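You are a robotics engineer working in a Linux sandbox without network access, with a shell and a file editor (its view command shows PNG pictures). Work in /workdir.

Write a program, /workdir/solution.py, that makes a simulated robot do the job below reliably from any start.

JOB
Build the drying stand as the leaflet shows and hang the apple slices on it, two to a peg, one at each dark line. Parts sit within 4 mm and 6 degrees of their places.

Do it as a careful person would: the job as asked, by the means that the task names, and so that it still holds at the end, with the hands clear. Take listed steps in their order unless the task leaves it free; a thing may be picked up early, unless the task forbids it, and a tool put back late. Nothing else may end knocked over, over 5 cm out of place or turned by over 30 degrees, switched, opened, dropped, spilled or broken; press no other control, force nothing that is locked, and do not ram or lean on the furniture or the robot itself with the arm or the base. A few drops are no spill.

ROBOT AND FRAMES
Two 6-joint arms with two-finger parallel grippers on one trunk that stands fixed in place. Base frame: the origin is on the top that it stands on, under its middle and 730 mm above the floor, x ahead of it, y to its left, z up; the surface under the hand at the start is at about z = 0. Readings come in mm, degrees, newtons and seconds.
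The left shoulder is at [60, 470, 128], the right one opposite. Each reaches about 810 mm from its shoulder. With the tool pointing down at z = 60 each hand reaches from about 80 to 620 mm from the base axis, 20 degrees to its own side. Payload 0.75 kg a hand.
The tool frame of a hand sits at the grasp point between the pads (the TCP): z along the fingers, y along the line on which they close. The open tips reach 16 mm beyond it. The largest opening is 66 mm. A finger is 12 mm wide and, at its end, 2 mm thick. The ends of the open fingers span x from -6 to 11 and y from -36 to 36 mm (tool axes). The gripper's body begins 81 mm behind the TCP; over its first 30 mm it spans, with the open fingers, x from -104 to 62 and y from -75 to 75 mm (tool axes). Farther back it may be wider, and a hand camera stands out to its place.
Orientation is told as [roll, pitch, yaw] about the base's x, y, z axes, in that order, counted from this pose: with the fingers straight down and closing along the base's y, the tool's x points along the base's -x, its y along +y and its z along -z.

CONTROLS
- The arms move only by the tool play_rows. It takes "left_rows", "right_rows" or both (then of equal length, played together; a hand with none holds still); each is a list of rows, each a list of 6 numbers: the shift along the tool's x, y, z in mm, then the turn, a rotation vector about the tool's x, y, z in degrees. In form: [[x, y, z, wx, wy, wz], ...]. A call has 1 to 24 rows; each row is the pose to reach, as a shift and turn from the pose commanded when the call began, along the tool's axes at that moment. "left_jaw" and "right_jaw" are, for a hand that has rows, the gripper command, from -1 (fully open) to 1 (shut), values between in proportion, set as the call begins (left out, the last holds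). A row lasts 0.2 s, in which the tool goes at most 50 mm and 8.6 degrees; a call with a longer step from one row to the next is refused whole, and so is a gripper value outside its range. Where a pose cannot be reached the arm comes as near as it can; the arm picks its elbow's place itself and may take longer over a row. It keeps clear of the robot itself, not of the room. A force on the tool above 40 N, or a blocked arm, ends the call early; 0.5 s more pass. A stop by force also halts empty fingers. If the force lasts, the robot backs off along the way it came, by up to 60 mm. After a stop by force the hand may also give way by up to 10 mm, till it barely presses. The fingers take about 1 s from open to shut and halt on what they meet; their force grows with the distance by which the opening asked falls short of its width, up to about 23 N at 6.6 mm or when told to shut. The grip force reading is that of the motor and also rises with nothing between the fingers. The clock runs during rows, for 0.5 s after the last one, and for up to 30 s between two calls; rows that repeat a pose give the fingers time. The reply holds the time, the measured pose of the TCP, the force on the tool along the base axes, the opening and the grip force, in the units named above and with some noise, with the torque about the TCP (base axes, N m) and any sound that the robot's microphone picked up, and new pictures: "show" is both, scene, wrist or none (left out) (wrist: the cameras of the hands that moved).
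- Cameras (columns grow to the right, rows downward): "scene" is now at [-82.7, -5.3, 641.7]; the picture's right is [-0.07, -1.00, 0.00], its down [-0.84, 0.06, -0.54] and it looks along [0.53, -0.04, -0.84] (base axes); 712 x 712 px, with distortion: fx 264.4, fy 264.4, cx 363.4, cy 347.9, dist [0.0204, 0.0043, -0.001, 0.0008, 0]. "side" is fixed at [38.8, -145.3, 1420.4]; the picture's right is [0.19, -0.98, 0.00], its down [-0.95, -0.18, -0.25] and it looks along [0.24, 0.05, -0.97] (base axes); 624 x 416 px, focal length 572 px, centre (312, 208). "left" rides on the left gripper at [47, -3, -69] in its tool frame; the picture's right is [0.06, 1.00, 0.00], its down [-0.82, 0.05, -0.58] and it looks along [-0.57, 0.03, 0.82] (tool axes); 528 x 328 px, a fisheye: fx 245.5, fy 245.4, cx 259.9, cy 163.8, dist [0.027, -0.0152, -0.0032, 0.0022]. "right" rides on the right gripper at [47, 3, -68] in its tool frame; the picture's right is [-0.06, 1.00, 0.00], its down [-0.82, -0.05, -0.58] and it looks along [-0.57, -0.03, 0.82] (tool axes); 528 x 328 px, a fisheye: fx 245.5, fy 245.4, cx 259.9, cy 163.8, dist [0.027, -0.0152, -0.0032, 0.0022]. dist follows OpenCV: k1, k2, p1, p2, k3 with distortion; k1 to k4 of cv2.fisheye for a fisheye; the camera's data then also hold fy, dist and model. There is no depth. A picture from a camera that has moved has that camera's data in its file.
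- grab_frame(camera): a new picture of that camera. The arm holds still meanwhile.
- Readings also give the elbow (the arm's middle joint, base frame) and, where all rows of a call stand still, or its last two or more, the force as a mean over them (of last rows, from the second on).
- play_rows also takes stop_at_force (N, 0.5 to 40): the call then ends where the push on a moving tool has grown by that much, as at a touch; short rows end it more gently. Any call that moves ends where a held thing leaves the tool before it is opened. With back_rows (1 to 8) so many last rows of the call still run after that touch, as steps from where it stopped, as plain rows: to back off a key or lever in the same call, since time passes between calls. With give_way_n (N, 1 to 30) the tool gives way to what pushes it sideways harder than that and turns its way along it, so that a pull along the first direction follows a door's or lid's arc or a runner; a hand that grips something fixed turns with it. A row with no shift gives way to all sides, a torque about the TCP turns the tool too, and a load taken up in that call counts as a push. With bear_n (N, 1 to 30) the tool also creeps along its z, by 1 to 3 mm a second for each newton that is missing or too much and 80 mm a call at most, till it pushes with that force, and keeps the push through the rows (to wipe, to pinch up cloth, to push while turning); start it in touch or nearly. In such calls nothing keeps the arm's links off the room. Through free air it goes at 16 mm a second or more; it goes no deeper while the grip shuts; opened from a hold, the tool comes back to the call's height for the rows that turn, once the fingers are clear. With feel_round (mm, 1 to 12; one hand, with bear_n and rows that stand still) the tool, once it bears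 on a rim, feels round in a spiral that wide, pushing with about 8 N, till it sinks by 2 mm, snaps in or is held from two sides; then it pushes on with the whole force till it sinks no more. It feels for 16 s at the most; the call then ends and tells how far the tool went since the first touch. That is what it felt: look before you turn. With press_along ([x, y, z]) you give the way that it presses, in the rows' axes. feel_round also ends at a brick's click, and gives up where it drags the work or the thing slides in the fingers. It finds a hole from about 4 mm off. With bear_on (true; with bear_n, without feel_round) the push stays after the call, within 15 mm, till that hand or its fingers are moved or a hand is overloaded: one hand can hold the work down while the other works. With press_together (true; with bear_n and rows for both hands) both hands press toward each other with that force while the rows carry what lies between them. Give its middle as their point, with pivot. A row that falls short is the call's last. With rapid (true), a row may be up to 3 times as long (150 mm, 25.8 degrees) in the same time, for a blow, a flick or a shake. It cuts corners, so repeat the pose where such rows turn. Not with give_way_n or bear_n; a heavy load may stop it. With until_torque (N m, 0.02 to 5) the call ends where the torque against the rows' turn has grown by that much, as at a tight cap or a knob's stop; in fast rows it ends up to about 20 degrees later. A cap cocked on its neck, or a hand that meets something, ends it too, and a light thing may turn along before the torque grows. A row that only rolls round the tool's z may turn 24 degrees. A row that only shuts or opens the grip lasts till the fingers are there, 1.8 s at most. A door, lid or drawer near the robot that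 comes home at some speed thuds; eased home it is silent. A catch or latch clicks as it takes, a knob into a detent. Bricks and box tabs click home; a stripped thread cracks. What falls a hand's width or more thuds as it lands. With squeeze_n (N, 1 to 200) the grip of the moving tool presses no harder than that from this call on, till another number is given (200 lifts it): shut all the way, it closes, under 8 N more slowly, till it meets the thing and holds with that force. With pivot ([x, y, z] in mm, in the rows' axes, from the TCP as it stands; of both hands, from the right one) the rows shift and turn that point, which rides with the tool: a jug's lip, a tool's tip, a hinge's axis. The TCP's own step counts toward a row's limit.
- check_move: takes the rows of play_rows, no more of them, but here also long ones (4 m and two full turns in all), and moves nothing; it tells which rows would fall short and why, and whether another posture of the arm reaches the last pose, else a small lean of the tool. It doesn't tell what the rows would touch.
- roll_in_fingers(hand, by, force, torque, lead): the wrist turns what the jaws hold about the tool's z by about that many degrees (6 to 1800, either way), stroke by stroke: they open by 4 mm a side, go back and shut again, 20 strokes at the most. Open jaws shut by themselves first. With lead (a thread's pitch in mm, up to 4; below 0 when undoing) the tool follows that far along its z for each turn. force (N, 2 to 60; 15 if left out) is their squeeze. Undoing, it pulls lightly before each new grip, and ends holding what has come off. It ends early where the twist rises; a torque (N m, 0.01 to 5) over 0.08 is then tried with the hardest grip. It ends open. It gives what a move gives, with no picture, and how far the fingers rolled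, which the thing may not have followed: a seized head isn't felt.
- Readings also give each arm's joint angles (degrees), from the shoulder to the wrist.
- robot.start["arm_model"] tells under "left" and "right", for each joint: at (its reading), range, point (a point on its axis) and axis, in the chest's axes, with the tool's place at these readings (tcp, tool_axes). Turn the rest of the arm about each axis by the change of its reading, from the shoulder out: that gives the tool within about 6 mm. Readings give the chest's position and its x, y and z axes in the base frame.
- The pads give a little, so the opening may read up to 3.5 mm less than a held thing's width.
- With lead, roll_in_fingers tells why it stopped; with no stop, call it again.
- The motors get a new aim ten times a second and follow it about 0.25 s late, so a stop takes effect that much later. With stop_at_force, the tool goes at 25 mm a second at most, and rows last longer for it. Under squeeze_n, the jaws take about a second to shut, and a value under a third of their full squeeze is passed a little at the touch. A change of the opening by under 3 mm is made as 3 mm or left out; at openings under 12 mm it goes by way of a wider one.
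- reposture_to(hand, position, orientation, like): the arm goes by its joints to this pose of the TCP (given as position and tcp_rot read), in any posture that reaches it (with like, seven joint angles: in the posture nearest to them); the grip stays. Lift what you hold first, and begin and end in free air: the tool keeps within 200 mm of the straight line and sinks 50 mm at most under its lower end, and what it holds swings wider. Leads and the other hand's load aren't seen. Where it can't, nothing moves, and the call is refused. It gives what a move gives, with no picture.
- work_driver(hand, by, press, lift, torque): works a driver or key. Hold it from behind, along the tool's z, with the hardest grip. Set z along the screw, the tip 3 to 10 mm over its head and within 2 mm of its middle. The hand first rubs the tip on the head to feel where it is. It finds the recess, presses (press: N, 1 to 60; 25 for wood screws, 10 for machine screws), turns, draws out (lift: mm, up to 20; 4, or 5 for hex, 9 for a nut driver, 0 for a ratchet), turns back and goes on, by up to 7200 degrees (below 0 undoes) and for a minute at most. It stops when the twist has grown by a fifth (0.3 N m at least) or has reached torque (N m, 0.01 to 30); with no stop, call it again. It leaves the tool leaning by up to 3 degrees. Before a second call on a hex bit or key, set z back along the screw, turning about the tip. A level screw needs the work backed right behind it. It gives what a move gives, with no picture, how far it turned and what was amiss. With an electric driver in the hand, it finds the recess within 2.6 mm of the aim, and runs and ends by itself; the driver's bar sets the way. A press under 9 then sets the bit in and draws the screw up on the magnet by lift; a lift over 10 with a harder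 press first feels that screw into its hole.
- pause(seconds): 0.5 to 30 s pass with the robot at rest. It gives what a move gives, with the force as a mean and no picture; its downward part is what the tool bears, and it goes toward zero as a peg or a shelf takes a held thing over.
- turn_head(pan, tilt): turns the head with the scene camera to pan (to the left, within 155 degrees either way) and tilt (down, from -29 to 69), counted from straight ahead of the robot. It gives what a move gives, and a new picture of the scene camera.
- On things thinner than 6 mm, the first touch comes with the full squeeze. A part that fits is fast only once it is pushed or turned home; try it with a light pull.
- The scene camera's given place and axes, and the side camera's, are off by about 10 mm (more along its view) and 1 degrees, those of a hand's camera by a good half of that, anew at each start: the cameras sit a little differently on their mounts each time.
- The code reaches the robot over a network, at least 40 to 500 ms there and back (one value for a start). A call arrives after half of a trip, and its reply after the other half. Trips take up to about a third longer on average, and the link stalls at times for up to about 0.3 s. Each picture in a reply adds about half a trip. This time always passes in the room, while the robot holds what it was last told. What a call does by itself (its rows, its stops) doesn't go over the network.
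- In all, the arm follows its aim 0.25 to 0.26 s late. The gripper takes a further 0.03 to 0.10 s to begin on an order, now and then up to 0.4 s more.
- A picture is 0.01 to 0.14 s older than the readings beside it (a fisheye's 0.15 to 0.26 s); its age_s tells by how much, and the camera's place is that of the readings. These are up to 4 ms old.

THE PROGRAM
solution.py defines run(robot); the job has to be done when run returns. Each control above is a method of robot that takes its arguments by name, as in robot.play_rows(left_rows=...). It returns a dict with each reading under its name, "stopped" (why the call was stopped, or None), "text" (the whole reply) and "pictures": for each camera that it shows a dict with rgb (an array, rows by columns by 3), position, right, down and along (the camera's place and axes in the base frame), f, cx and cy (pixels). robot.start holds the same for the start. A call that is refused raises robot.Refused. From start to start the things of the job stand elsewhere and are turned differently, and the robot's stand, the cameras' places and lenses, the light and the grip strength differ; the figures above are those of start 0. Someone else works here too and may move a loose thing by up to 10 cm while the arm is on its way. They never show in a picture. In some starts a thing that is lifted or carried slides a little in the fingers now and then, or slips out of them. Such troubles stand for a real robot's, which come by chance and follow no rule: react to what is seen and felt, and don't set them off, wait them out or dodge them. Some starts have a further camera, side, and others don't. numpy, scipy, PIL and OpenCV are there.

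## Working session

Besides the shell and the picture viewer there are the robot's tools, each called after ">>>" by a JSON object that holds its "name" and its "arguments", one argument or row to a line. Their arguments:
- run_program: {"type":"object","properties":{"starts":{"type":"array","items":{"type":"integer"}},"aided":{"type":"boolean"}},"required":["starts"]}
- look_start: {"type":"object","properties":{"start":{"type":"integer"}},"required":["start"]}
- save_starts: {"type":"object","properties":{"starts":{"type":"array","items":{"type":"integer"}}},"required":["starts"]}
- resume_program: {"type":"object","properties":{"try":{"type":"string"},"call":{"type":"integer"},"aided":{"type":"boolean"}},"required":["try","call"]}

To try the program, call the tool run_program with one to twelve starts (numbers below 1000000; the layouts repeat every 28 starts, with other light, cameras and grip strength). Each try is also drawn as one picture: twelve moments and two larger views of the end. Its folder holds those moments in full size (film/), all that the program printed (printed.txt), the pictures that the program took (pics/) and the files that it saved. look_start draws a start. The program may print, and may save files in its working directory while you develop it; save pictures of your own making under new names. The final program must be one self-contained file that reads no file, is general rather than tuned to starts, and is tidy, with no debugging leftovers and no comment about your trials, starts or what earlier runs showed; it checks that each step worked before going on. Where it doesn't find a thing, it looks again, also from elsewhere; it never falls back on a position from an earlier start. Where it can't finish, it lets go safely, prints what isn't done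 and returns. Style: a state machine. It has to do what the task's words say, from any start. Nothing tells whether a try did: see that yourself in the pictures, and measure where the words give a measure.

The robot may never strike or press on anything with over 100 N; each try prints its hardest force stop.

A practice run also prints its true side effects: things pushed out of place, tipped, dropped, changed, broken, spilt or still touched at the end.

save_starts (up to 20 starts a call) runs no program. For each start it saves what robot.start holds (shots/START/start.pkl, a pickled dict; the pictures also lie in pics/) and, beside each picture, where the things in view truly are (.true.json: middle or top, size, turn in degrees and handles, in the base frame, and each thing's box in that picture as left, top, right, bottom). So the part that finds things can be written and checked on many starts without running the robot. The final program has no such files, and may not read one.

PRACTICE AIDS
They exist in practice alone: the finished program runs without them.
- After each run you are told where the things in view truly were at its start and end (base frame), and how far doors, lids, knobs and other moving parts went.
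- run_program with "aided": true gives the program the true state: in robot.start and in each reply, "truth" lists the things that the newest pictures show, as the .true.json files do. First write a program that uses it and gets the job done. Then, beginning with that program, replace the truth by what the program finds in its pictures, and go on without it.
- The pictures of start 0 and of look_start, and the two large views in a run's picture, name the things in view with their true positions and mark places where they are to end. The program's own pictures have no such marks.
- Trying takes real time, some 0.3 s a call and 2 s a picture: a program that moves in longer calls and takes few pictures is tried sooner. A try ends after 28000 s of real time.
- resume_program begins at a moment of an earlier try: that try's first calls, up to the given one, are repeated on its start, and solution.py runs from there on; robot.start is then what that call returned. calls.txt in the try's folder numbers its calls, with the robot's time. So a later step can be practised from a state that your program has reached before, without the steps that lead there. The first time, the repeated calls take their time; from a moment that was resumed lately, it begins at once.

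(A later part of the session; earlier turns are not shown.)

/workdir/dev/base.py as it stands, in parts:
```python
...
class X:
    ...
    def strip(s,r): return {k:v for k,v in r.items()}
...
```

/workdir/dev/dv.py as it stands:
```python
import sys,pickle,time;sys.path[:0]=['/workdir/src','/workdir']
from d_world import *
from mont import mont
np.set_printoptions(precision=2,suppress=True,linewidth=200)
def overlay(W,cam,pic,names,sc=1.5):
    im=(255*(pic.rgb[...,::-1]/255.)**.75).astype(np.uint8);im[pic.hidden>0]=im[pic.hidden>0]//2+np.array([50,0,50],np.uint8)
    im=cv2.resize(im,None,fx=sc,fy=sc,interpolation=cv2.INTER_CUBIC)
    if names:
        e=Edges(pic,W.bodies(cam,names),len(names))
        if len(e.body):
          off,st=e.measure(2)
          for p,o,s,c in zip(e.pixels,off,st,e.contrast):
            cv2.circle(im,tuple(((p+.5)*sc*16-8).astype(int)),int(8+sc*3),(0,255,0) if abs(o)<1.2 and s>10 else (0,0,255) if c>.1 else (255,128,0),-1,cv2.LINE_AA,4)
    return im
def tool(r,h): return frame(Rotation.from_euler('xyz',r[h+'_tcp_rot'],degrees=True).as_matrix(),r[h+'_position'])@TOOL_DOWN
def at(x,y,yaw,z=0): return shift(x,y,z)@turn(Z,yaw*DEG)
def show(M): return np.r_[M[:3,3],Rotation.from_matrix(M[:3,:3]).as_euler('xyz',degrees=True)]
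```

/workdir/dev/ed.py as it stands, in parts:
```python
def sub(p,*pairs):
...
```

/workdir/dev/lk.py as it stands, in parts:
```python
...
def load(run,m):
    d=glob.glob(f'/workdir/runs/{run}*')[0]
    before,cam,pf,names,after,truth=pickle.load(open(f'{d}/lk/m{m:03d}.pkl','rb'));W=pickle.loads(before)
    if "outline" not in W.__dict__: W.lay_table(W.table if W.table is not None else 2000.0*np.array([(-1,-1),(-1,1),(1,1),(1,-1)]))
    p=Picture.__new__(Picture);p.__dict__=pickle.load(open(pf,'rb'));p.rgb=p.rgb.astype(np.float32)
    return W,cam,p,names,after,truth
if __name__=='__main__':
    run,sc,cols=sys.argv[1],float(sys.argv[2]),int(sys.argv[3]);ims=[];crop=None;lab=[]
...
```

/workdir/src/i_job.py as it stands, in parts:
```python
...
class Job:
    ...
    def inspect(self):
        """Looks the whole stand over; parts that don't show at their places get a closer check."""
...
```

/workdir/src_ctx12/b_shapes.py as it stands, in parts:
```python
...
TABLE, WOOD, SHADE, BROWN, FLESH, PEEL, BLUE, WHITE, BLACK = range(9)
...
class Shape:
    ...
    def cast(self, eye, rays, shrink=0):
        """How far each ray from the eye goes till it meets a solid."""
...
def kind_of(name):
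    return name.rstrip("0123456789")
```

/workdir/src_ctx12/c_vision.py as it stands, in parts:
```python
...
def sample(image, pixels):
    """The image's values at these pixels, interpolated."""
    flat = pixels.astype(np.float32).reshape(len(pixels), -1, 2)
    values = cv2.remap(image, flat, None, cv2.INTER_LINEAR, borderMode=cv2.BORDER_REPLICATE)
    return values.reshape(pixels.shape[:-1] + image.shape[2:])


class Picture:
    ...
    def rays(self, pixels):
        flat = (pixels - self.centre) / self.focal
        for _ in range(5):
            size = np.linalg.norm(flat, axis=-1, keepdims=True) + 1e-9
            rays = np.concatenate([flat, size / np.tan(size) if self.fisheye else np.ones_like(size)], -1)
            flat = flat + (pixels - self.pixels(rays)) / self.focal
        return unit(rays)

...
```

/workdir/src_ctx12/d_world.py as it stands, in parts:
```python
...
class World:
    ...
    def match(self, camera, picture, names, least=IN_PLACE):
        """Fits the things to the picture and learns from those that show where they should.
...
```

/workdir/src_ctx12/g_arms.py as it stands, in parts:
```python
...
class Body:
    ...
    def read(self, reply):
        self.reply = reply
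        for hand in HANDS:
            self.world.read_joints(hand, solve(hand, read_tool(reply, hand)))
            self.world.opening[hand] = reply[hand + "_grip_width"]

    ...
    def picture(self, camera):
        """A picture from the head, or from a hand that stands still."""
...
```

View /workdir/v/a.png

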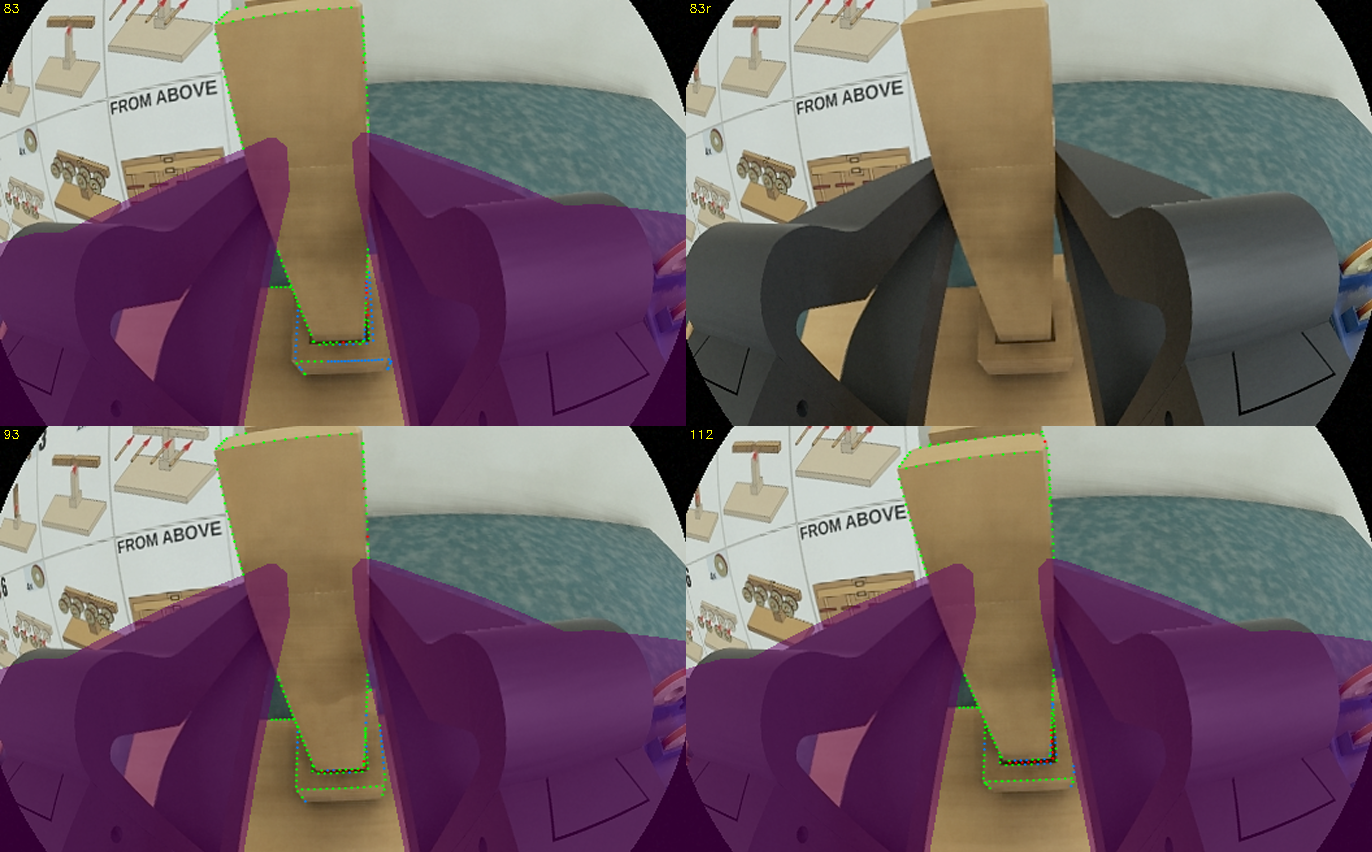

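```bash
cd /workdir; sed -n 60,222p src/c_vision.py
```

```text
        """Which points of the camera's frame lie in the picture, clear of the mask."""
        pixels = self.pixels(points)
        clipped = np.clip(pixels, 4, np.array(self.hidden.shape[::-1]) - 5)
        inside = (points[..., Z] > 8) & (clipped == pixels).all(-1)
        if self.fisheye:
            inside &= np.linalg.norm(pixels - self.centre, axis=-1) < self.hidden.shape[1] / 2 - 12
        return inside & (self.hidden[clipped[..., 1].astype(int), clipped[..., 0].astype(int)] == 0)

    def hide_fingers(self, view, opening):
        mask = np.zeros_like(self.hidden)
        height, width = mask.shape
        for side, corners in itertools.product((-1, 1), FINGER_HIDES):
            corners = on_finger(corners, side, opening)
            rim = np.concatenate([np.linspace(a, b, 8) for a, b in zip(corners[:-1], corners[1:])])
            rim = self.pixels(carry(view, rim))
            rim = np.r_[rim, [(width / 2 + side * width, 2 * height), (rim[0, 0], 2 * height)]]
            cv2.fillPoly(mask, [rim.astype(np.int32)], 1)
        self.hidden |= cv2.dilate(mask, np.ones((7, 7), np.uint8))


def slice_slide(picture, view):
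    """How far a slice that is seen edge on has slid in its plane, if the two ends of its peel show."""
    eye = inverse(view)[:3, 3]
    if abs(eye[Y]) > 15:
        return None
    eye, beyond = eye * (1, 0, 1), np.arange(-80, 81) * 0.1 * DEG
    ahead, half = np.arctan2(-eye[X], -eye[Z]), np.arcsin(min(SLICE_RADIUS / np.linalg.norm(eye), 0.9))
    rim = eye + SLICE_RADIUS / np.tan(half) * turn(Y, ahead + np.outer((-1, 1), half + beyond))[..., None, :3, Z]
    profile = sample(picture.rgb, picture.pixels(carry(view, rim + np.linspace((0, -1.5, 0), (0, 1.5, 0), 7)))).mean(2)
    red, beyond = tint(profile)[..., 0], beyond[6:-6]
    like_peel = np.clip((red[:, :-12] - red[:, 12:]) / 0.1, 0, 1) * np.clip(red[:, :-12] / 0.2 - 1, 0.3, 1)
    score = np.linalg.norm(profile[:, 9:-3] - profile[:, 3:-9], axis=2) * like_peel * np.exp(-(beyond / (5 * DEG)) ** 2)
    if score.max(1).min() < 15:
        return None
    first, second = beyond[score.argmax(1)]
    if min(first, second) > -1.05 * DEG:
        return np.zeros(3)
    return eye + SLICE_RADIUS / np.sin(half + (first + second) / 2) * turn(Y, ahead + (second - first) / 2)[:3, Z]


def cast(bodies, rays, shrink=0):
    """For rays of the camera: the depth and the number of the first body met (-1 for none)."""
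    depth, first = np.full(len(rays), np.inf), np.full(len(rays), -1)
    for number, (shape, view) in enumerate(bodies):
        middle = carry(view, [shape.middle])[0]
        near = np.nonzero(middle @ middle - np.maximum(rays @ middle, 0) ** 2 < shape.size ** 2)[0]
        if len(near):
            reach = shape.cast(inverse(view)[:3, 3], rays[near] @ view[:3, :3], shrink)
            closer = reach < depth[near]
            depth[near[closer]], first[near[closer]] = reach[closer], number
    return depth, first


class Edges:
    """The edge points that a picture should show of the first bodies of a list.

    Each has a normal that points out of its colour, the step in tint expected across it,
    its motion in the picture for a twist of its body, and how much it tells if it doesn't show.
    """

    def __init__(self, picture, bodies, count):
        self.picture = picture
        parts = [self.project(number, *bodies[number]) for number in range(count)]
        self.body, self.piece, colour, points, self.pixels, self.normal, marked, depth, self.motion = [
            np.concatenate(column) for column in zip(*parts)]
        self.range = np.linalg.norm(points, axis=1)
        edge_on = marked & (depth * self.range < 0.2 * picture.focal[0])
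        clear = cast(bodies, unit(points), 0.25)[0] > self.range - 0.3
        inner, outer = [cast(bodies, picture.rays(self.pixels + side * self.normal))[1] for side in (-1.5, 1.5)]
        flip = ~marked & (inner != self.body)
        self.normal[flip] *= -1
        clear &= ~flip | (outer == self.body)
        beyond = np.where(marked, self.body, np.where(flip, inner, outer))
        self.step = TINTS[colour] - TINTS[np.array([shape.colour for shape, _ in bodies] + [WHITE])[beyond]]
        self.telling = np.select([edge_on, beyond < 0], [0.1, 0.3], 1)
        for name in ("body", "piece", "pixels", "normal", "motion", "range", "step", "telling"):
            setattr(self, name, getattr(self, name)[clear])
        self.contrast = np.linalg.norm(self.step, axis=1)
        self.across = np.einsum("ni,nij->nj", self.normal, self.motion)

    def project(self, number, shape, view):
        points, along, valid = shape.outline(inverse(view)[:3, 3])
        seen, rotation = carry(view, points), view[:3, :3]
        pixels = self.picture.pixels(seen)
        tangent = self.picture.pixels(seen + along @ rotation.T * 0.1) - pixels
        stride = np.maximum(1, np.round(0.25 / (np.linalg.norm(tangent, axis=1) + 1e-6))).astype(int)
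        keep = valid & self.picture.shows(seen) & (np.arange(len(points)) % stride == 0)
        points, seen, pixels, inward = points[keep], seen[keep], pixels[keep], shape.inward[keep]
        slide = np.stack([self.picture.pixels(seen + 0.01 * axis) - pixels for axis in rotation.T], 2) / 0.01
        normal = unit(tangent[keep]) @ np.array([[0, 1.0], [-1, 0]])
        depth = np.einsum("ni,nij,nj->n", normal, slide, inward)
        normal[depth > 0] *= -1
        return (np.full(len(points), number), shape.piece[keep] + 1000 * number, shape.colours[keep], seen, pixels,
                normal, inward.any(1), abs(depth), np.concatenate([slide, np.cross(points[:, None], slide)], 2))

    def agreement(self, step):
        """From 0 to 1: how well steps in tint (points, tries, 3) fit the expected ones."""
        signed = np.einsum("nmc,nc->nm", step, self.step) / (0.45 * self.contrast ** 2 + 1e-6)[:, None]
        plain = np.exp(-(step[..., :2] ** 2).sum(-1) / 0.09)
        return np.where(self.contrast[:, None] > 0.1, np.clip(signed, 0, 1), plain)

    def measure(self, reach):
        """The offset along each normal to the best edge within reach, and that edge's strength."""
        steps = np.arange(-reach - 2.5, reach + 2.6, 0.5)
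        tangent = self.normal @ np.array([[0, -1.0], [1, 0]])
        grid = (self.pixels[:, None, None] + steps[:, None, None] * self.normal[:, None, None]
                + np.array([-1.5, -0.5, 0.5, 1.5])[:, None] * tangent[:, None, None])
        profile = sample(self.picture.rgb, grid).mean(2)
        slope = np.linalg.norm(profile[:, 6:-2] - profile[:, 2:-6], axis=2)
        tints = tint(profile)
        strength = (slope * self.agreement(tints[:, :-8] - tints[:, 8:]))[:, 1:-1]
        before, at, after, steps = slope[:, :-2], slope[:, 1:-1], slope[:, 2:], steps[5:-5]
        strength = strength * ((at >= before) & (at > after))
        best = (np.sqrt(strength) * np.exp(-(steps / reach) ** 2)).argmax(1)
        before, at, after, strength = [a[np.arange(len(best)), best] for a in (before, at, after, strength)]
        return steps[best] + np.clip((before - after) / np.minimum(before + after - 2 * at, -1e-6) / 4, -0.3, 0.3), strength

    def crowded(self):
        """Which points have a parallel edge close by that could be taken for them."""
        a, b = cKDTree(self.pixels).query_pairs(5.5, output_type="ndarray").T
        facing = (self.normal[a] * self.normal[b]).sum(1)
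        apart = abs(((self.pixels[a] - self.pixels[b]) * self.normal[a]).sum(1))
        close = (abs(facing) > 0.9) & (apart > 0.8) & (apart < 3.5)
        crowded = np.zeros(len(self.pixels), bool)
        for one, other in ((a, b), (b, a)):
            alike = (self.step[one] * self.step[other]).sum(1) * facing > 0.3 * self.contrast[one] ** 2
            crowded[one[close & (alike | (self.contrast[one] < 0.1))]] = True
        return crowded

    def search(self, root):
        """Random search, from coarse to fine, for the bodies' twists; root @ root.T is their covariance."""
        pick = np.nonzero(self.contrast > 0.1)[0]
        pick = pick[::max(1, len(pick) // 200)]
        if len(pick) < 8:
            return np.zeros(len(root))
        motion = self.motion[pick] @ root.reshape(-1, 6, len(root))[self.body[pick]]
        sizes, ways = np.linalg.eigh(np.einsum("nia,nib->ab", motion, motion) / len(pick))
        sizes, ways = np.sqrt(np.maximum(sizes[-7:], 1e-9)), ways[:, -7:]
        motion, normal = motion @ ways, self.normal[pick, None]
        expected = self.step[pick] / (0.6 * self.contrast[pick, None] ** 2)
        tries = np.r_[[0 * sizes], RANDOM.normal(0, 1.2, (1500, len(sizes)))]
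        for scale in (8, 4, 4, 2, 2, 1, 1):
            if scale > sizes[-1]:
                continue
            tints = self.picture.tints(0.4 + 0.5 * scale)
            pixels = self.pixels[pick, None] + np.swapaxes(motion @ tries.T, 1, 2)
            step = sample(tints, pixels - (scale + 0.5) * normal) - sample(tints, pixels + (scale + 0.5) * normal)
            score = np.clip(np.einsum("nmc,nc->nm", step, expected), -0.3, 1).mean(0) - 0.004 * (tries ** 2).sum(1)
            best = tries[np.argsort(-score)[:20]]
            jitter = RANDOM.normal(size=(500, len(sizes))) * np.minimum(0.5, 0.45 * scale / sizes)
            tries = np.r_[best, np.repeat(best, 25, 0) + jitter]
        return root @ ways @ tries[0]

    def information(self, offset, weight, count):
        """The normal equations for the bodies' twists. Each model edge may be off as a whole by a little."""
        rows = np.zeros((len(offset), count, 6))
        rows[np.arange(len(offset)), self.body] = self.across
        rows = np.c_[rows.reshape(len(offset), -1), offset]
        member = np.unique(self.piece)[:, None] == self.piece
        bias = 0.2 ** 2 + (0.12 * self.picture.focal[0] * member.sum(1) / (member @ self.range)) ** 2
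        sums = member @ (rows * weight[:, None])
        normal = rows.T * weight @ rows - sums.T / (1 / bias + member @ weight) @ sums
        return normal[:-1, :-1], normal[:-1, -1]
```

```bash
cd /workdir; grep -h "^Trouble" runs/03[0235]_start*/log.txt | sed 's/[0-9]//g' | sort | uniq -c | sort -rn; python - <<'E'
import glob,re
for f in sorted(glob.glob('/workdir/runs/03[0235]_start*/log.txt')):
    L=open(f).read().split('\n');st=None;out=[]
    for i,l in enumerate(L):
        if l.startswith('=='): st=l.split()[4:]
        if l.startswith('Trouble') and 'not where' in l and st[0]!='PICK':
            ms=[x.strip() for x in L[i-5:i] if x.startswith('   m')]
            out.append('   %s | %s | %s'%(' '.join(st),l.split(': ')[1][:14],' ; '.join(m.split(' ',3)[-1] if len(m.split())>3 else '-' for m in ms)[-150:]))
    if out: print(f.split('/')[3]);print('\n'.join(out))
E
```

```text
     12 Trouble in PUSH: the bar is not where it should be
     12 Trouble in PICK: no hand can bring a peg to the hole 
     11 Trouble in PICK: no hand can bring a slice to the outer line of peg 
      6 Trouble in BRING: the foot is not where it should be
      5 Trouble in PUSH: the foot is not where it should be
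      5 Trouble in BRING: the bar is not where it should be
      4 Trouble in PICK: the right arm was stopped: stopped in row  (right hand): the held thing left the tool; the commanded pose is now the measured one
      3 Trouble in SEEK: the peg is nowhere to be seen
      3 Trouble in PICK: the right arm finds no free way
      3 Trouble in PICK: the bar is not where it should be
      3 Trouble in BRING: the right arm finds no free way
      3 Trouble in BRING: the mast is not where it should be
      3 Trouble in ADJUST: the mast is not where it should be
      2 Trouble in THREAD: the slice is not where it should be
      2 Trouble in PUSH: the mast is not where it should be
      2 Trouble in PICK: the peg is not where it should be
      2 Trouble in LINE_UP: the mast is not where it should be
      2 Trouble in LINE_UP: the foot is not where it should be
      1 Trouble in THREAD: the peg is not where it should be
      1 Trouble in PUT_DOWN: the right arm was stopped: stopped in row  (right hand): the force on the tool passed its limit at  N (the readings are from after the stop); the commanded pose is now the measured one
      1 Trouble in PUSH: the left arm can't reach there
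      1 Trouble in PICK: the fingers missed the mast
      1 Trouble in LINE_UP: the right arm can't reach there
      1 Trouble in LINE_UP: the bar is not where it should be
      1 Trouble in HAND_OVER: the right arm can't reach there
      1 Trouble in BRING: the right arm was stopped: stopped in row  (right hand): the held thing left the tool; the commanded pose is now the measured one
      1 Trouble in ADJUST: the slice is not where it should be
030_start88
   BRING mast socket left | the foot is no | foot:0.00 ; foot:0.00 ; foot:0.02 ; mast:0.81
030_start93
   PUSH peg3 hole 1 right | the bar is not | foot:0.71 bar:0.31 p2:0.62 ; foot:0.70 bar:0.09 p2:0.61 ; foot:0.71 bar:0.05 p2:0.01 ; p3:0.93
   LINE_UP peg3 hole 1 right | the bar is not | foot:0.13 mast:0.02 bar:0.00 p2:0.00 ; foot:0.99 bar:0.13 p2:0.96 ; p3:0.61 ; p3:0.62 ; p3:0.30
   BRING peg3 hole 1 right | the bar is not | foot:0.32 ; foot:0.32 ; foot:0.32 ; p3:0.78
   BRING peg3 hole 1 left | the bar is not | foot:0.01 bar:0.00 p2:0.02 ; foot:0.01 bar:0.00 p2:0.03 ; bar:0.00 p2:0.03 ; p3:0.90
   BRING peg3 hole 1 left | the bar is not | r:0.07 p0:0.65 p1:0.00 p2:0.01 ; foot:0.33 mast:0.16 bar:0.08 p0:0.34 p1:0.00 p2:0.00 ; foot:0.26 mast:0.19 bar:0.02 p0:0.60 p1:0.03 p2:0.00 ; p3:0.95
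   BRING peg3 hole 1 left | the bar is not | foot:0.54 mast:0.00 bar:0.03 p1:0.03 p2:0.01 ; foot:0.24 mast:0.00 bar:0.00 p1:0.00 p2:0.00 ; foot:0.58 mast:0.01 bar:0.01 p1:0.00 p2:0.01 ; p3:0.97
   LINE_UP bar fork right | the mast is no | foot:0.11 mast:0.02 ; foot:0.28 mast:0.54 ; foot:0.07 mast:0.03 ; bar:0.17 ; bar:0.98
   PUSH bar fork left | the mast is no | foot:0.00 mast:0.00 ; foot:0.00 mast:0.00 ; bar:0.01 ; bar:0.56 ; bar:0.62
   BRING bar fork left | the mast is no | foot:0.08 mast:0.00 ; foot:0.02 mast:0.00 ; foot:0.88 mast:0.00 ; bar:0.81
   BRING bar fork left | the mast is no | foot:0.60 mast:0.01 ; foot:0.58 mast:0.00 ; foot:0.52 mast:0.00 ; bar:0.96
   BRING bar fork left | the mast is no | foot:0.63 mast:0.00 ; foot:0.63 mast:0.00 ; foot:0.59 mast:0.00 ; bar:0.88
   ADJUST mast socket None | the mast is no | foot:0.28 mast:0.00 ; foot:0.20 mast:0.00 ; foot:0.20 mast:0.00
   ADJUST mast socket None | the mast is no | foot:0.30 mast:0.01 ; foot:0.23 mast:0.00 ; foot:0.19 mast:0.00
   ADJUST mast socket None | the mast is no | foot:0.32 mast:0.01 ; foot:0.22 mast:0.00 ; foot:0.21 mast:0.00
   BRING mast socket right | the foot is no | foot:0.35 ; foot:0.42 ; foot:0.38 ; mast:0.94
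030_start94
   PUSH mast socket right | the foot is no | foot:0.53 ; foot:0.54 ; foot:0.53 ; mast:0.83
   PUSH mast socket right | the foot is no | foot:0.33 ; foot:0.34 ; foot:0.32 ; mast:0.93
032_start103
   LINE_UP bar fork right | the mast is no | foot:1.00 mast:0.54 ; foot:1.00 mast:0.54 ; foot:1.00 mast:0.48 ; bar:0.98
032_start104
   BRING mast socket right | the foot is no | foot:0.00 ; foot:0.00 ; foot:0.00 ; mast:0.79
032_start112
   PUSH peg3 hole 1 right | the bar is not | foot:0.90 bar:0.00 ; foot:0.90 bar:0.00 ; foot:0.92 bar:0.00 ; p3:0.94
   PUSH peg3 hole 1 right | the bar is not | foot:0.91 bar:0.00 ; foot:0.91 bar:0.00 ; foot:0.92 bar:0.00 ; p3:0.93
   PUSH peg3 hole 1 right | the bar is not | foot:0.92 bar:0.00 ; foot:0.92 bar:0.00 ; foot:0.85 bar:0.00 ; p3:0.94
   PUSH peg3 hole 1 right | the bar is not | foot:0.90 bar:0.00 ; foot:0.90 bar:0.00 ; foot:0.90 bar:0.00 ; p3:0.94
   PUSH peg3 hole 1 right | the bar is not | foot:0.92 bar:0.00 ; foot:0.92 bar:0.00 ; foot:0.92 bar:0.00 ; p3:0.96
   PUSH peg3 hole 1 right | the bar is not | foot:0.92 bar:0.00 ; foot:0.88 bar:0.00 ; foot:0.90 bar:0.00 ; p3:0.95
   PUSH peg3 hole 1 right | the bar is not | foot:0.90 bar:0.00 ; foot:0.90 bar:0.00 ; foot:0.92 bar:0.00 ; p3:0.94
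   PUSH peg3 hole 1 right | the bar is not | foot:0.92 bar:0.00 ; foot:0.92 bar:0.00 ; foot:0.92 bar:0.00 ; p3:0.94
   PUSH peg3 hole 1 right | the bar is not | foot:0.92 bar:0.00 ; foot:0.92 bar:0.00 ; foot:0.89 bar:0.00 ; p3:0.99
   PUSH peg3 hole 1 right | the bar is not | foot:0.92 bar:0.00 ; foot:0.92 bar:0.00 ; foot:0.91 bar:0.00 ; p3:0.95
   PUSH peg3 hole 1 right | the bar is not | foot:0.93 bar:0.00 ; foot:0.92 bar:0.00 ; foot:0.90 bar:0.00 ; p3:0.95
032_start93
   BRING mast socket right | the foot is no | foot:0.01 ; foot:0.00 ; foot:0.01 ; mast:0.86
   THREAD slice6 outer line of peg 3 right | the peg1 is no | 0.53 s4:0.86 p2:1.00 p3:0.93 ; foot:0.92 bar:0.90 s5:0.91 p1:0.55 s4:0.87 p2:1.00 p3:0.93 ; foot:0.92 bar:0.91 s5:0.93 p1:0.22 s4:0.92 p2:1.00 p3:0.93
032_start94
   PUSH mast socket right | the foot is no | foot:0.53 ; foot:0.53 ; foot:0.53 ; mast:0.97
032_start99
   THREAD slice6 outer line of peg 1 right | the slice6 is  | foot:1.00 bar:0.82 p2:0.95 s5:0.85 p3:0.80 s4:0.82 ; s6:0.47 ; s6:0.35
033_start115
   THREAD slice3 outer line of peg 1 right | the slice3 is  | foot:0.98 bar:0.83 p0:0.84 s1:0.93 p2:0.97 p3:1.00 s6:1.00 ; s3:0.21 ; s3:0.18
   ADJUST slice3 outer line of peg 1 None | the slice3 is  | 3 s3:0.40 s2:0.76 p2:1.00 s7:0.81 p3:1.00 s4:0.88 s6:0.75 ; foot:0.99 bar:0.94 p0:0.86 s1:0.69 s3:0.44 s2:0.75 p2:1.00 s7:0.77 p3:1.00 s4:0.86 s6:0.86
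035_start120
   PUSH bar fork right | the mast is no | foot:0.46 ; foot:0.46 ; foot:0.54 ; bar:0.93
035_start122
   PUSH mast socket right | the foot is no | foot:0.54 ; foot:0.55 ; foot:0.50 ; mast:0.99
   LINE_UP mast socket right | the foot is no | mast:1.00 ; foot:0.53 ; foot:0.57 ; foot:0.54 ; mast:0.99
   PUSH mast socket right | the foot is no | foot:0.24 ; foot:0.24 ; foot:0.24 ; mast:0.99
   LINE_UP mast socket right | the foot is no | foot:0.55 ; foot:0.50 ; foot:0.47 ; mast:1.00
035_start125
   BRING mast socket left | the foot is no | foot:0.08 ; foot:0.08 ; foot:0.00 ; mast:0.93
   BRING mast socket left | the foot is no | foot:0.08 ; foot:0.08 ; foot:0.00 ; mast:0.93
035_start129
   BRING peg3 hole 1 right | the bar is not | foot:0.97 mast:0.97 bar:0.51 ; foot:0.96 mast:0.97 bar:0.51 ; foot:0.95 mast:0.94 bar:0.59 ; p3:0.91
```

```bash
cd /workdir; diff -r src_ctx12 src -x __pycache__; sed -n '/^def foot_shape/,/^def mast_shape/p' src/b_shapes.py
```

```text
diff -r -x __pycache__ src_ctx12/h_grips.py src/h_grips.py
22d21
< STAND_OFF = 20
23a23,24
> # How far before its place a part first stops, by its slant; it slants only where room is short.
> STAND_OFF = {0: 20, -20: 14, 20: 14}
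36c37
<     offset = place.out * out + place.aside * (out >= place.depth + STAND_OFF) + UP * HANG * (place.kind == "slice")
---
>     offset = place.out * out + place.aside * (out >= place.depth + STAND_OFF[0]) + UP * HANG * (place.kind == "slice")
126c127
<                  for out in (*(outs or (0, place.depth, place.depth + STAND_OFF)), -8)]
---
>                  for out in (*(outs or (0, place.depth, place.depth + STAND_OFF[slant])), -8)]
diff -r -x __pycache__ src_ctx12/i_job.py src/i_job.py
163a164,174
>     def fit_leaflet(self, camera, picture, doubt):
>         """Fits the leaflet, whose shape is known too roughly for the cameras to learn from it."""
>         seat = self.world.seat["leaflet"]
>         self.world.put("leaflet", None, seat, lying_doubt(seat, doubt, doubt / 6))
>         self.recall("leaflet", picture, self.world.pose(camera))
> 
>     def recall(self, name, picture, eye):
>         """The support for a thing in a picture that was taken from this pose."""
>         self.world.put("memory", None, eye, spread(1, 0.2))
>         return self.world.match("memory", picture, [name], 0.4).get(name, 0)
> 
357c368,371
<         return State.CHOOSE if self.goal else State.TOUR
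---
>         if self.goal:
>             return State.CHOOSE
>         self.fit_leaflet("scene", picture, 20)
>         return State.TOUR
381a396
>                 self.fit_leaflet(camera, picture, 10)
445c460
<         self.body.travel(self.hand, self.aim(self.place.depth + STAND_OFF))
---
>         self.body.travel(self.hand, self.aim(self.place.depth + STAND_OFF[self.plan.slant]))
515c530
<         body.slide(hand, shift(*way * max(place.depth + STAND_OFF - out, 5)) @ world.pose(hand))
---
>         body.slide(hand, shift(*way * max(place.depth + STAND_OFF[self.plan.slant] - out, 5)) @ world.pose(hand))
654c669
<                 supports = [self.recall(name, search) for search in searches * 2][len(searches):]
---
>                 supports = [self.recall(name, search.picture, search.eye) for search in searches * 2][len(searches):]
661,665d675
< 
<     def recall(self, name, search):
<         """The support for a part in an earlier picture."""
<         self.world.put("memory", None, search.eye, spread(1, 0.2))
<         return self.world.match("memory", search.picture, [name], 0.4).get(name, 0)
def foot_shape():
    """The origin is under the board's middle; the pegs will point to -y."""
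    shape = Shape(WOOD)
    shape.rounded_box((-160, 160), (-85, 85), (0, BOARD_TOP), 5.6)
    shape.box((-150, 150), (-75, 75), (0, BOARD_TOP))
    x, y, z = (-22.4, 22.4), (SOCKET_Y - 28.4, SOCKET_Y + 28.4), (BOARD_TOP, SOCKET_TOP)
    for side in (-1, 1):
        for chamfer in (0, 1.8):
            height = (BOARD_TOP, SOCKET_TOP - 2 + chamfer / 0.9)
            shape.box((side * (12.4 + chamfer), side * 22.4), y, height)
            shape.box(x, (SOCKET_Y + side * (18.4 + chamfer), SOCKET_Y + side * 28.4), height)
    shape.rectangle(x, y, SOCKET_TOP)
    shape.posts(x, y, z)
    shape.rectangle((-14.2, 14.2), (SOCKET_Y - 20.2, SOCKET_Y + 20.2), SOCKET_TOP)
    shape.rectangle((-12.4, 12.4), (SOCKET_Y - 18.4, SOCKET_Y + 18.4), SOCKET_TOP - 2, hollow=True)
    return shape.finish()


def mast_shape():
```

```bash
cd /workdir/dev; cat > t110.py <<'E'
from lk import *
import re,c_vision,d_world,inspect,textwrap
src=textwrap.dedent(inspect.getsource(c_vision.Edges))
def variant(k):
    s=src
    if k:
        s=s.replace("self.telling = np.select([edge_on, beyond < 0], [0.1, 0.3], 1)",
          "far = cast(bodies, picture.rays(self.pixels + %f * self.normal))[1]; near = cast(bodies, picture.rays(self.pixels - %f * self.normal))[1]\n        self.telling = np.select([edge_on | marked & ((far != self.body) | (near != self.body)), beyond < 0], [0.1, 0.3], 1)"%(k,k))
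    g=dict(c_vision.__dict__);exec(s,g);return g['Edges']
V={k:variant(k) for k in (0,1.5,3)}
for f in sorted(glob.glob('/workdir/runs/03[0235]_start*/log.txt')):
    L=open(f).read().split('\n');st=None;run=f.split('/')[3];cnt=0
    for i,l in enumerate(L):
        if l.startswith('=='): st=l.split()[4:]
        if l.startswith('Trouble') and 'not where' in l and 'slice' not in l and cnt<5:
            ms=[x.split() for x in L[i-7:i] if x.startswith('   m')];c=ms[-1][1]
            m=int([x for x in ms if x[1]==c][0][0][1:]);cnt+=1;out=[]
            try: load(run,m)
            except Exception: continue
            for k,E in V.items():
                d_world.Edges=E;W,cam,p,names=load(run,m)[:4]
                out.append(' '.join('%s%.2f'%(n[0],v) for n,v in W.match(cam,p,names).items() if n in('foot','mast','bar')))
            print(run,m,st[0],st[1],l.split(': ')[1][4:8],'|',' | '.join(out))
E
python t110.py; grep -v moved ../runs/035_start125/log.txt | sed -n '/PICK.*socket/,/PICK.*fork/p' | cut -c1-130 | head -60
```

```text
030_start88 70 BRING mast foot | f0.00 | f0.00 | f0.00
030_start89 136 PICK bar bar  | b0.00 | b0.00 | b0.00
030_start93 228 PUSH peg3 bar  | f0.72 b0.25 | f0.76 b0.56 | f0.74 b0.57
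030_start93 241 LINE_UP peg3 bar  | f0.13 b0.01 | f0.15 b0.01 | f0.15 b0.01
030_start93 936 BRING peg3 bar  | f0.32 | f0.32 | f0.32
030_start93 1059 BRING peg3 bar  | f0.01 b0.00 | f0.01 b0.00 | f0.01 b0.00
030_start93 1069 BRING peg3 bar  | f0.34 m0.25 b0.01 | f0.28 m0.07 b0.00 | f0.31 m0.20 b0.04
030_start94 472 PUSH mast foot | f0.53 | f0.63 | f0.84
030_start94 502 PUSH mast foot | f0.34 | f0.68 | f0.68
032_start103 96 LINE_UP bar mast | f1.00 m0.54 | f1.00 m0.54 | f1.00 m0.54
032_start104 68 BRING mast foot | f0.01 | f0.01 | f0.01
032_start112 110 PUSH peg3 bar  | f0.90 b0.00 | f0.92 b0.00 | f0.92 b0.00
032_start112 120 PUSH peg3 bar  | f0.92 b0.00 | f0.92 b0.00 | f0.91 b0.00
032_start112 130 PUSH peg3 bar  | f0.92 b0.00 | f0.92 b0.00 | f0.92 b0.00
032_start112 142 PUSH peg3 bar  | f0.91 b0.00 | f0.90 b0.00 | f0.90 b0.00
032_start112 152 PUSH peg3 bar  | f0.92 b0.00 | f0.89 b0.00 | f0.92 b0.00
032_start93 68 BRING mast foot | f0.01 | f0.01 | f0.01
032_start93 275 THREAD slice6 peg1 | f0.92 b0.91 | f0.94 b0.97 | f0.94 b0.97
032_start94 100 PUSH mast foot | f0.53 | f0.62 | f0.64
035_start120 111 PUSH bar mast | f0.46 | f0.46 | f0.46
035_start122 80 PUSH mast foot | f0.55 | f0.62 | f0.62
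035_start122 90 LINE_UP mast foot | f0.53 | f0.81 | f0.81
035_start122 109 PUSH mast foot | f0.24 | f0.26 | f0.57
035_start122 117 LINE_UP mast foot | f0.55 | f0.55 | f0.69
035_start124 81 PICK mast bar  | b0.00 | b0.00 | b0.00
035_start125 68 BRING mast foot | f0.08 | f0.08 | f0.08
035_start125 79 BRING mast foot | f0.08 | f0.51 | f0.08
035_start126 85 PICK mast bar  | b0.00 | b0.00 | b0.00
035_start129 110 BRING peg3 bar  | f0.96 m0.97 b0.51 | f0.99 m0.97 b0.51 | f0.99 m0.97 b0.51
== c24 t62 real53 PICK None socket None
   m65 c28 l mast:0.89
   m66 c30 l mast:0.88
   m67 c37 l mast:0.93
== c37 t88 real74 DECIDE mast socket left
== c37 t88 real74 BRING mast socket left
   m68 c42 l foot:0.08
   m69 c42 l foot:0.08
   m70 c42 l foot:0.00
   m71 c42 l mast:0.93
Trouble in BRING: the foot is not where it should be
== c42 t108 real96 RECOVER mast socket left
   m72 c50 l mast:0.97
== c50 t125 real112 SURVEY mast socket left
   m73 c51 s foot:0.99
   m74 c51 s rack:0.91 s0:0.86 s1:0.95 s2:0.88 s3:1.00 s4:1.00 s5:0.96 s6:1.00 s7:0.97
   m75 c51 s rest:0.95 p0:0.82 p1:0.86 p2:0.91 p3:0.93
   m76 c51 s bar:0.90
   m77 c51 s foot:0.99
   m78 c51 s foot:0.78
== c51 t125 real114 CHOOSE mast socket left
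== c51 t125 real114 DECIDE mast socket left
== c51 t125 real114 BRING mast socket left
   m79 c54 l foot:0.08
   m80 c54 l foot:0.08
   m81 c54 l foot:0.00
   m82 c54 l mast:0.93
Trouble in BRING: the foot is not where it should be
== c54 t135 real123 RECOVER mast socket left
   m83 c62 l mast:0.97
== c62 t152 real136 SURVEY mast socket left
   m84 c63 s foot:0.99
   m85 c63 s rack:0.91 s0:0.95 s1:0.95 s2:0.95 s3:1.00 s4:1.00 s5:0.92 s6:0.96 s7:0.97
   m86 c63 s rest:0.93 p0:0.82 p1:0.88 p2:0.94 p3:1.00
   m87 c63 s bar:0.90
   m88 c63 s foot:0.99
   m89 c63 s foot:0.78
== c63 t152 real138 CHOOSE mast socket left
== c63 t152 real138 DECIDE mast socket left
== c63 t152 real138 BRING mast socket left
   m90 c66 l foot:0.89
   m91 c66 l mast:0.92
== c66 t162 real147 LINE_UP mast socket left
   m92 c68 l foot:0.80
   m93 c68 l mast:0.92
   m94 c71 l foot:0.70
   m95 c71 l foot:0.68
   m96 c71 l foot:0.24
   m97 c71 l mast:0.93
== c74 t172 real157 PUSH mast socket left
push [-1.1  0.  34.8 -0.7  0.2 -0.4]
   m98 c76 l foot:0.68
   m99 c76 l foot:0.68
   m100 c76 l foot:0.68
   m101 c76 l mast:0.92
     [ 0.1  0.  22.3 -0.3  0.   0.1] [-0.2, 1.3, 2.1]
== c76 t175 real162 PUSH mast socket left
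push [ 0.1  0.  22.3 -0.3  0.   0.1]
   m102 c78 l foot:0.74
   m103 c78 l foot:0.74
```

```bash
cd /workdir/dev; python lk.py 035_start125 1.3 2 68b 68 90 96 2>&1 | tail -3
```

```text
(no output)
```

View /workdir/v/a.png

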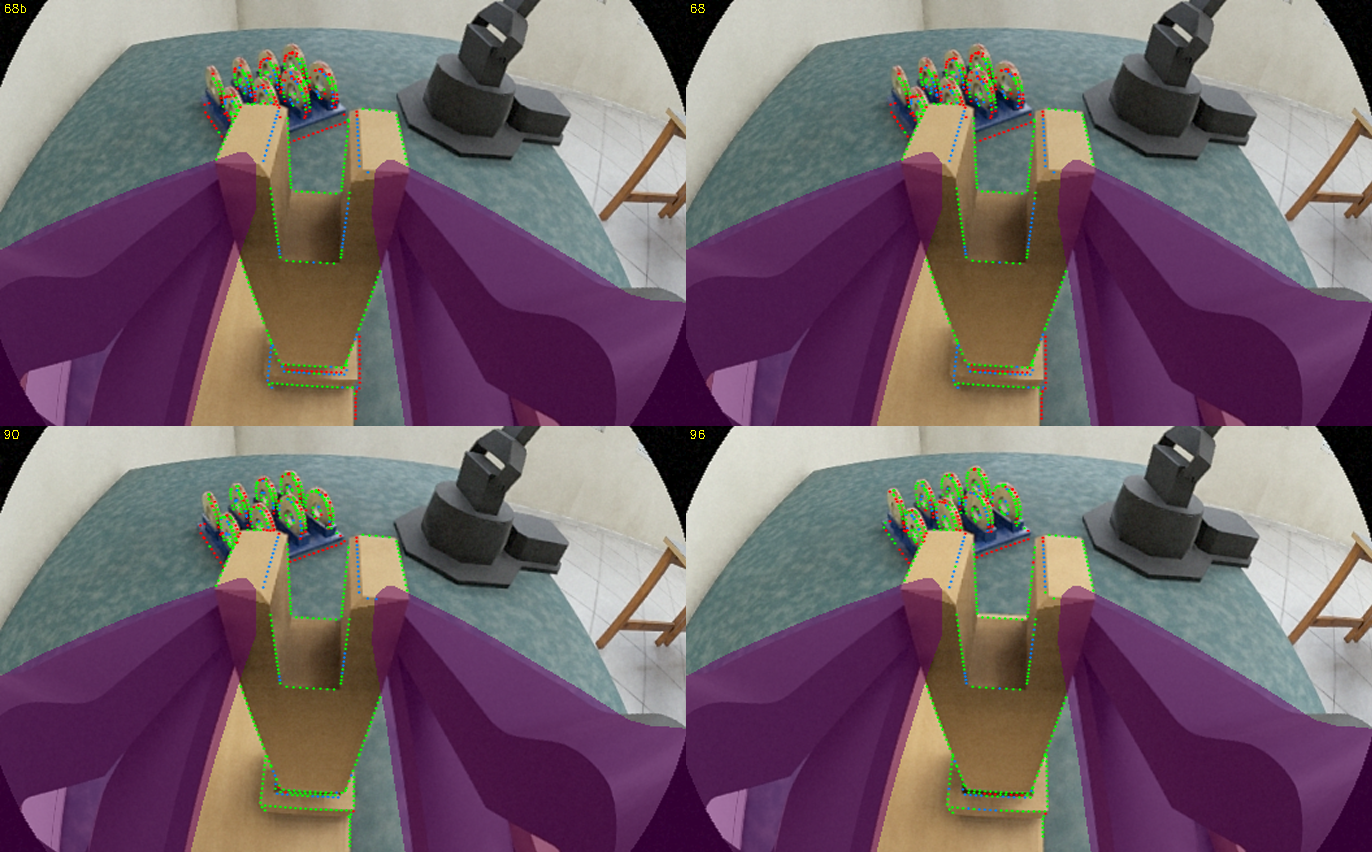

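```bash
cd /workdir; grep -n "hollow\|SHADE\|inward" src/b_shapes.py | cut -c1-170
```

```text
5:TABLE, WOOD, SHADE, BROWN, FLESH, PEEL, BLUE, WHITE, BLACK = range(9)
23:    A point with an inward direction borders a patch of its own colour; one with an outward direction
35:    def edge(self, points, along, colour=None, inward=0, radius=0, slope=0, outward=0):
37:        self.pieces.append((points, along * threes, (colour or self.colour) * ones, inward * threes,
46:    def rectangle(self, x, y, z, hollow=False):
49:            self.line(a, b, **(dict(colour=SHADE, inward=unit(corners.mean(0) - (a + b) / 2)) if hollow else {}))
63:    def ring(self, middle, radius, hollow=False, **details):
67:                  **(dict(colour=SHADE, inward=-spokes) if hollow else details))
71:            self.ring((0, y + side * half, 0), radius, colour=colour, inward=(0, -side, 0))
81:        (self.points, self.along, self.colours, self.inward, self.radius, self.slope, self.outward,
161:    shape.rectangle((-12.4, 12.4), (SOCKET_Y - 18.4, SOCKET_Y + 18.4), SOCKET_TOP - 2, hollow=True)
197:            shape.ring((x, side * 12, 0), 4.1, hollow=True)
212:        shape.band(-line, 0.9, PEG_RADIUS, SHADE)
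282:    for side, (a, b, inward) in itertools.product((-1, 1), FINGER_EDGES):
283:        shape.line(*on_finger((a, b), side, opening), colour=BLACK, inward=inward * (1, side, 1))
```

```bash
cd /workdir/dev; cat > e52.py <<'E'
from ed import sub
sub('c_vision.py',
('''        edge_on = marked & (depth * self.range < 0.2 * picture.focal[0])
''','''        narrow, dark = marked & (depth * self.range < 0.2 * picture.focal[0]), colour == SHADE
        for side in (-3, 3):
            narrow[dark] |= cast(bodies, picture.rays(self.pixels + side * self.normal)[dark])[1] != self.body[dark]
'''),
('np.select([edge_on, beyond < 0]','np.select([narrow, beyond < 0]'))
E
PYTHONPATH=. python e52.py; cat > t111.py <<'E'
from lk import *
import random,c_vision,d_world,multiprocessing
g=dict(c_vision.__dict__);s=open('/workdir/src_ctx12/c_vision.py').read();exec(s[s.index('class Edges'):],g);OLD,NEW=g['Edges'],c_vision.Edges
def one(f):
    out=[];T=[]
    for E in(OLD,NEW):
        d_world.Edges=E;W,cam,p,names=load(f.split('/')[3],int(f[-7:-4]))[:4];c_vision.RANDOM.bit_generator.state=np.random.default_rng(1).bit_generator.state
        t=time.time();out.append(W.match(cam,p,names));T.append(time.time()-t)
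    return f,cam,out,T
if __name__=='__main__':
    random.seed(1);fs=random.sample([f for f in glob.glob('/workdir/runs/03[35]_start*/lk/m???.pkl')],700)
    R=multiprocessing.Pool(2).map(one,fs);D=collections.defaultdict(list)
    for f,cam,(a,b),T in R:
        for n in set(a)|set(b): D[cam=='scene',kind_of(n)].append((a.get(n,np.nan),b.get(n,np.nan)))
    for k,v in sorted(D.items()):
        v=np.array(v);d=v[:,1]-v[:,0]
        print(k,len(v),'mean %.3f sd %.3f'%(np.nanmean(d),np.nanstd(d)),'up>.55:',((v[:,0]<.55)&(v[:,1]>=.55)).sum(),'down:',((v[:,0]>=.55)&(v[:,1]<.55)).sum(),'gone',np.isnan(v[:,1]).sum(),'new',np.isnan(v[:,0]).sum())
    print('time',np.sum([r[3] for r in R],0))
E
time OMP_NUM_THREADS=1 python t111.py; sed -i 's/^V={k:variant(k) for k in (0,1.5,3)}/V={0:c_vision.Edges}/' t110.py; python t110.py | grep -v 'start112\|030_start93'
```

```text
(False, 'bar') 259 mean 0.044 sd 0.045 up>.55: 1 down: 0 gone 0 new 0
(False, 'foot') 283 mean 0.043 sd 0.057 up>.55: 0 down: 0 gone 0 new 0
(False, 'left') 3 mean 0.000 sd 0.000 up>.55: 0 down: 0 gone 0 new 0
(False, 'mast') 189 mean 0.000 sd 0.000 up>.55: 0 down: 0 gone 0 new 0
(False, 'peg') 581 mean 0.023 sd 0.030 up>.55: 2 down: 0 gone 1 new 0
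(False, 'rack') 49 mean 0.000 sd 0.000 up>.55: 0 down: 0 gone 0 new 0
(False, 'rest') 27 mean 0.001 sd 0.003 up>.55: 0 down: 0 gone 0 new 0
(False, 'right') 2 mean 0.000 sd 0.000 up>.55: 0 down: 0 gone 0 new 0
(False, 'slice') 578 mean -0.000 sd 0.000 up>.55: 0 down: 0 gone 0 new 0
(True, 'bar') 5 mean 0.075 sd 0.041 up>.55: 0 down: 0 gone 0 new 0
(True, 'foot') 9 mean 0.012 sd 0.017 up>.55: 0 down: 0 gone 0 new 0
(True, 'mast') 2 mean 0.000 sd 0.000 up>.55: 0 down: 0 gone 0 new 0
(True, 'peg') 10 mean 0.041 sd 0.061 up>.55: 0 down: 0 gone 0 new 0
(True, 'rack') 4 mean 0.000 sd 0.000 up>.55: 0 down: 0 gone 0 new 0
(True, 'rest') 1 mean 0.000 sd 0.000 up>.55: 0 down: 0 gone 0 new 0
(True, 'slice') 40 mean 0.000 sd 0.000 up>.55: 0 down: 0 gone 0 new 0
time [80.4  83.68]
030_start88 70 BRING mast foot | f0.00
030_start89 136 PICK bar bar  | b0.00
030_start94 472 PUSH mast foot | f0.84
030_start94 502 PUSH mast foot | f0.67
032_start103 96 LINE_UP bar mast | f1.00 m0.54
032_start104 68 BRING mast foot | f0.01
032_start93 68 BRING mast foot | f0.01
032_start93 275 THREAD slice6 peg1 | f0.94 b0.97
032_start94 100 PUSH mast foot | f0.66
035_start120 111 PUSH bar mast | f0.46
035_start122 80 PUSH mast foot | f0.65
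035_start122 90 LINE_UP mast foot | f0.81
035_start122 109 PUSH mast foot | f0.57
035_start122 117 LINE_UP mast foot | f0.69
035_start124 81 PICK mast bar  | b0.00
035_start125 68 BRING mast foot | f0.08
035_start125 79 BRING mast foot | f0.08
035_start126 85 PICK mast bar  | b0.00
035_start129 110 BRING peg3 bar  | f0.99 m0.97 b0.51
real	1m25.581s
user	2m15.686s
sys	0m4.323s
```

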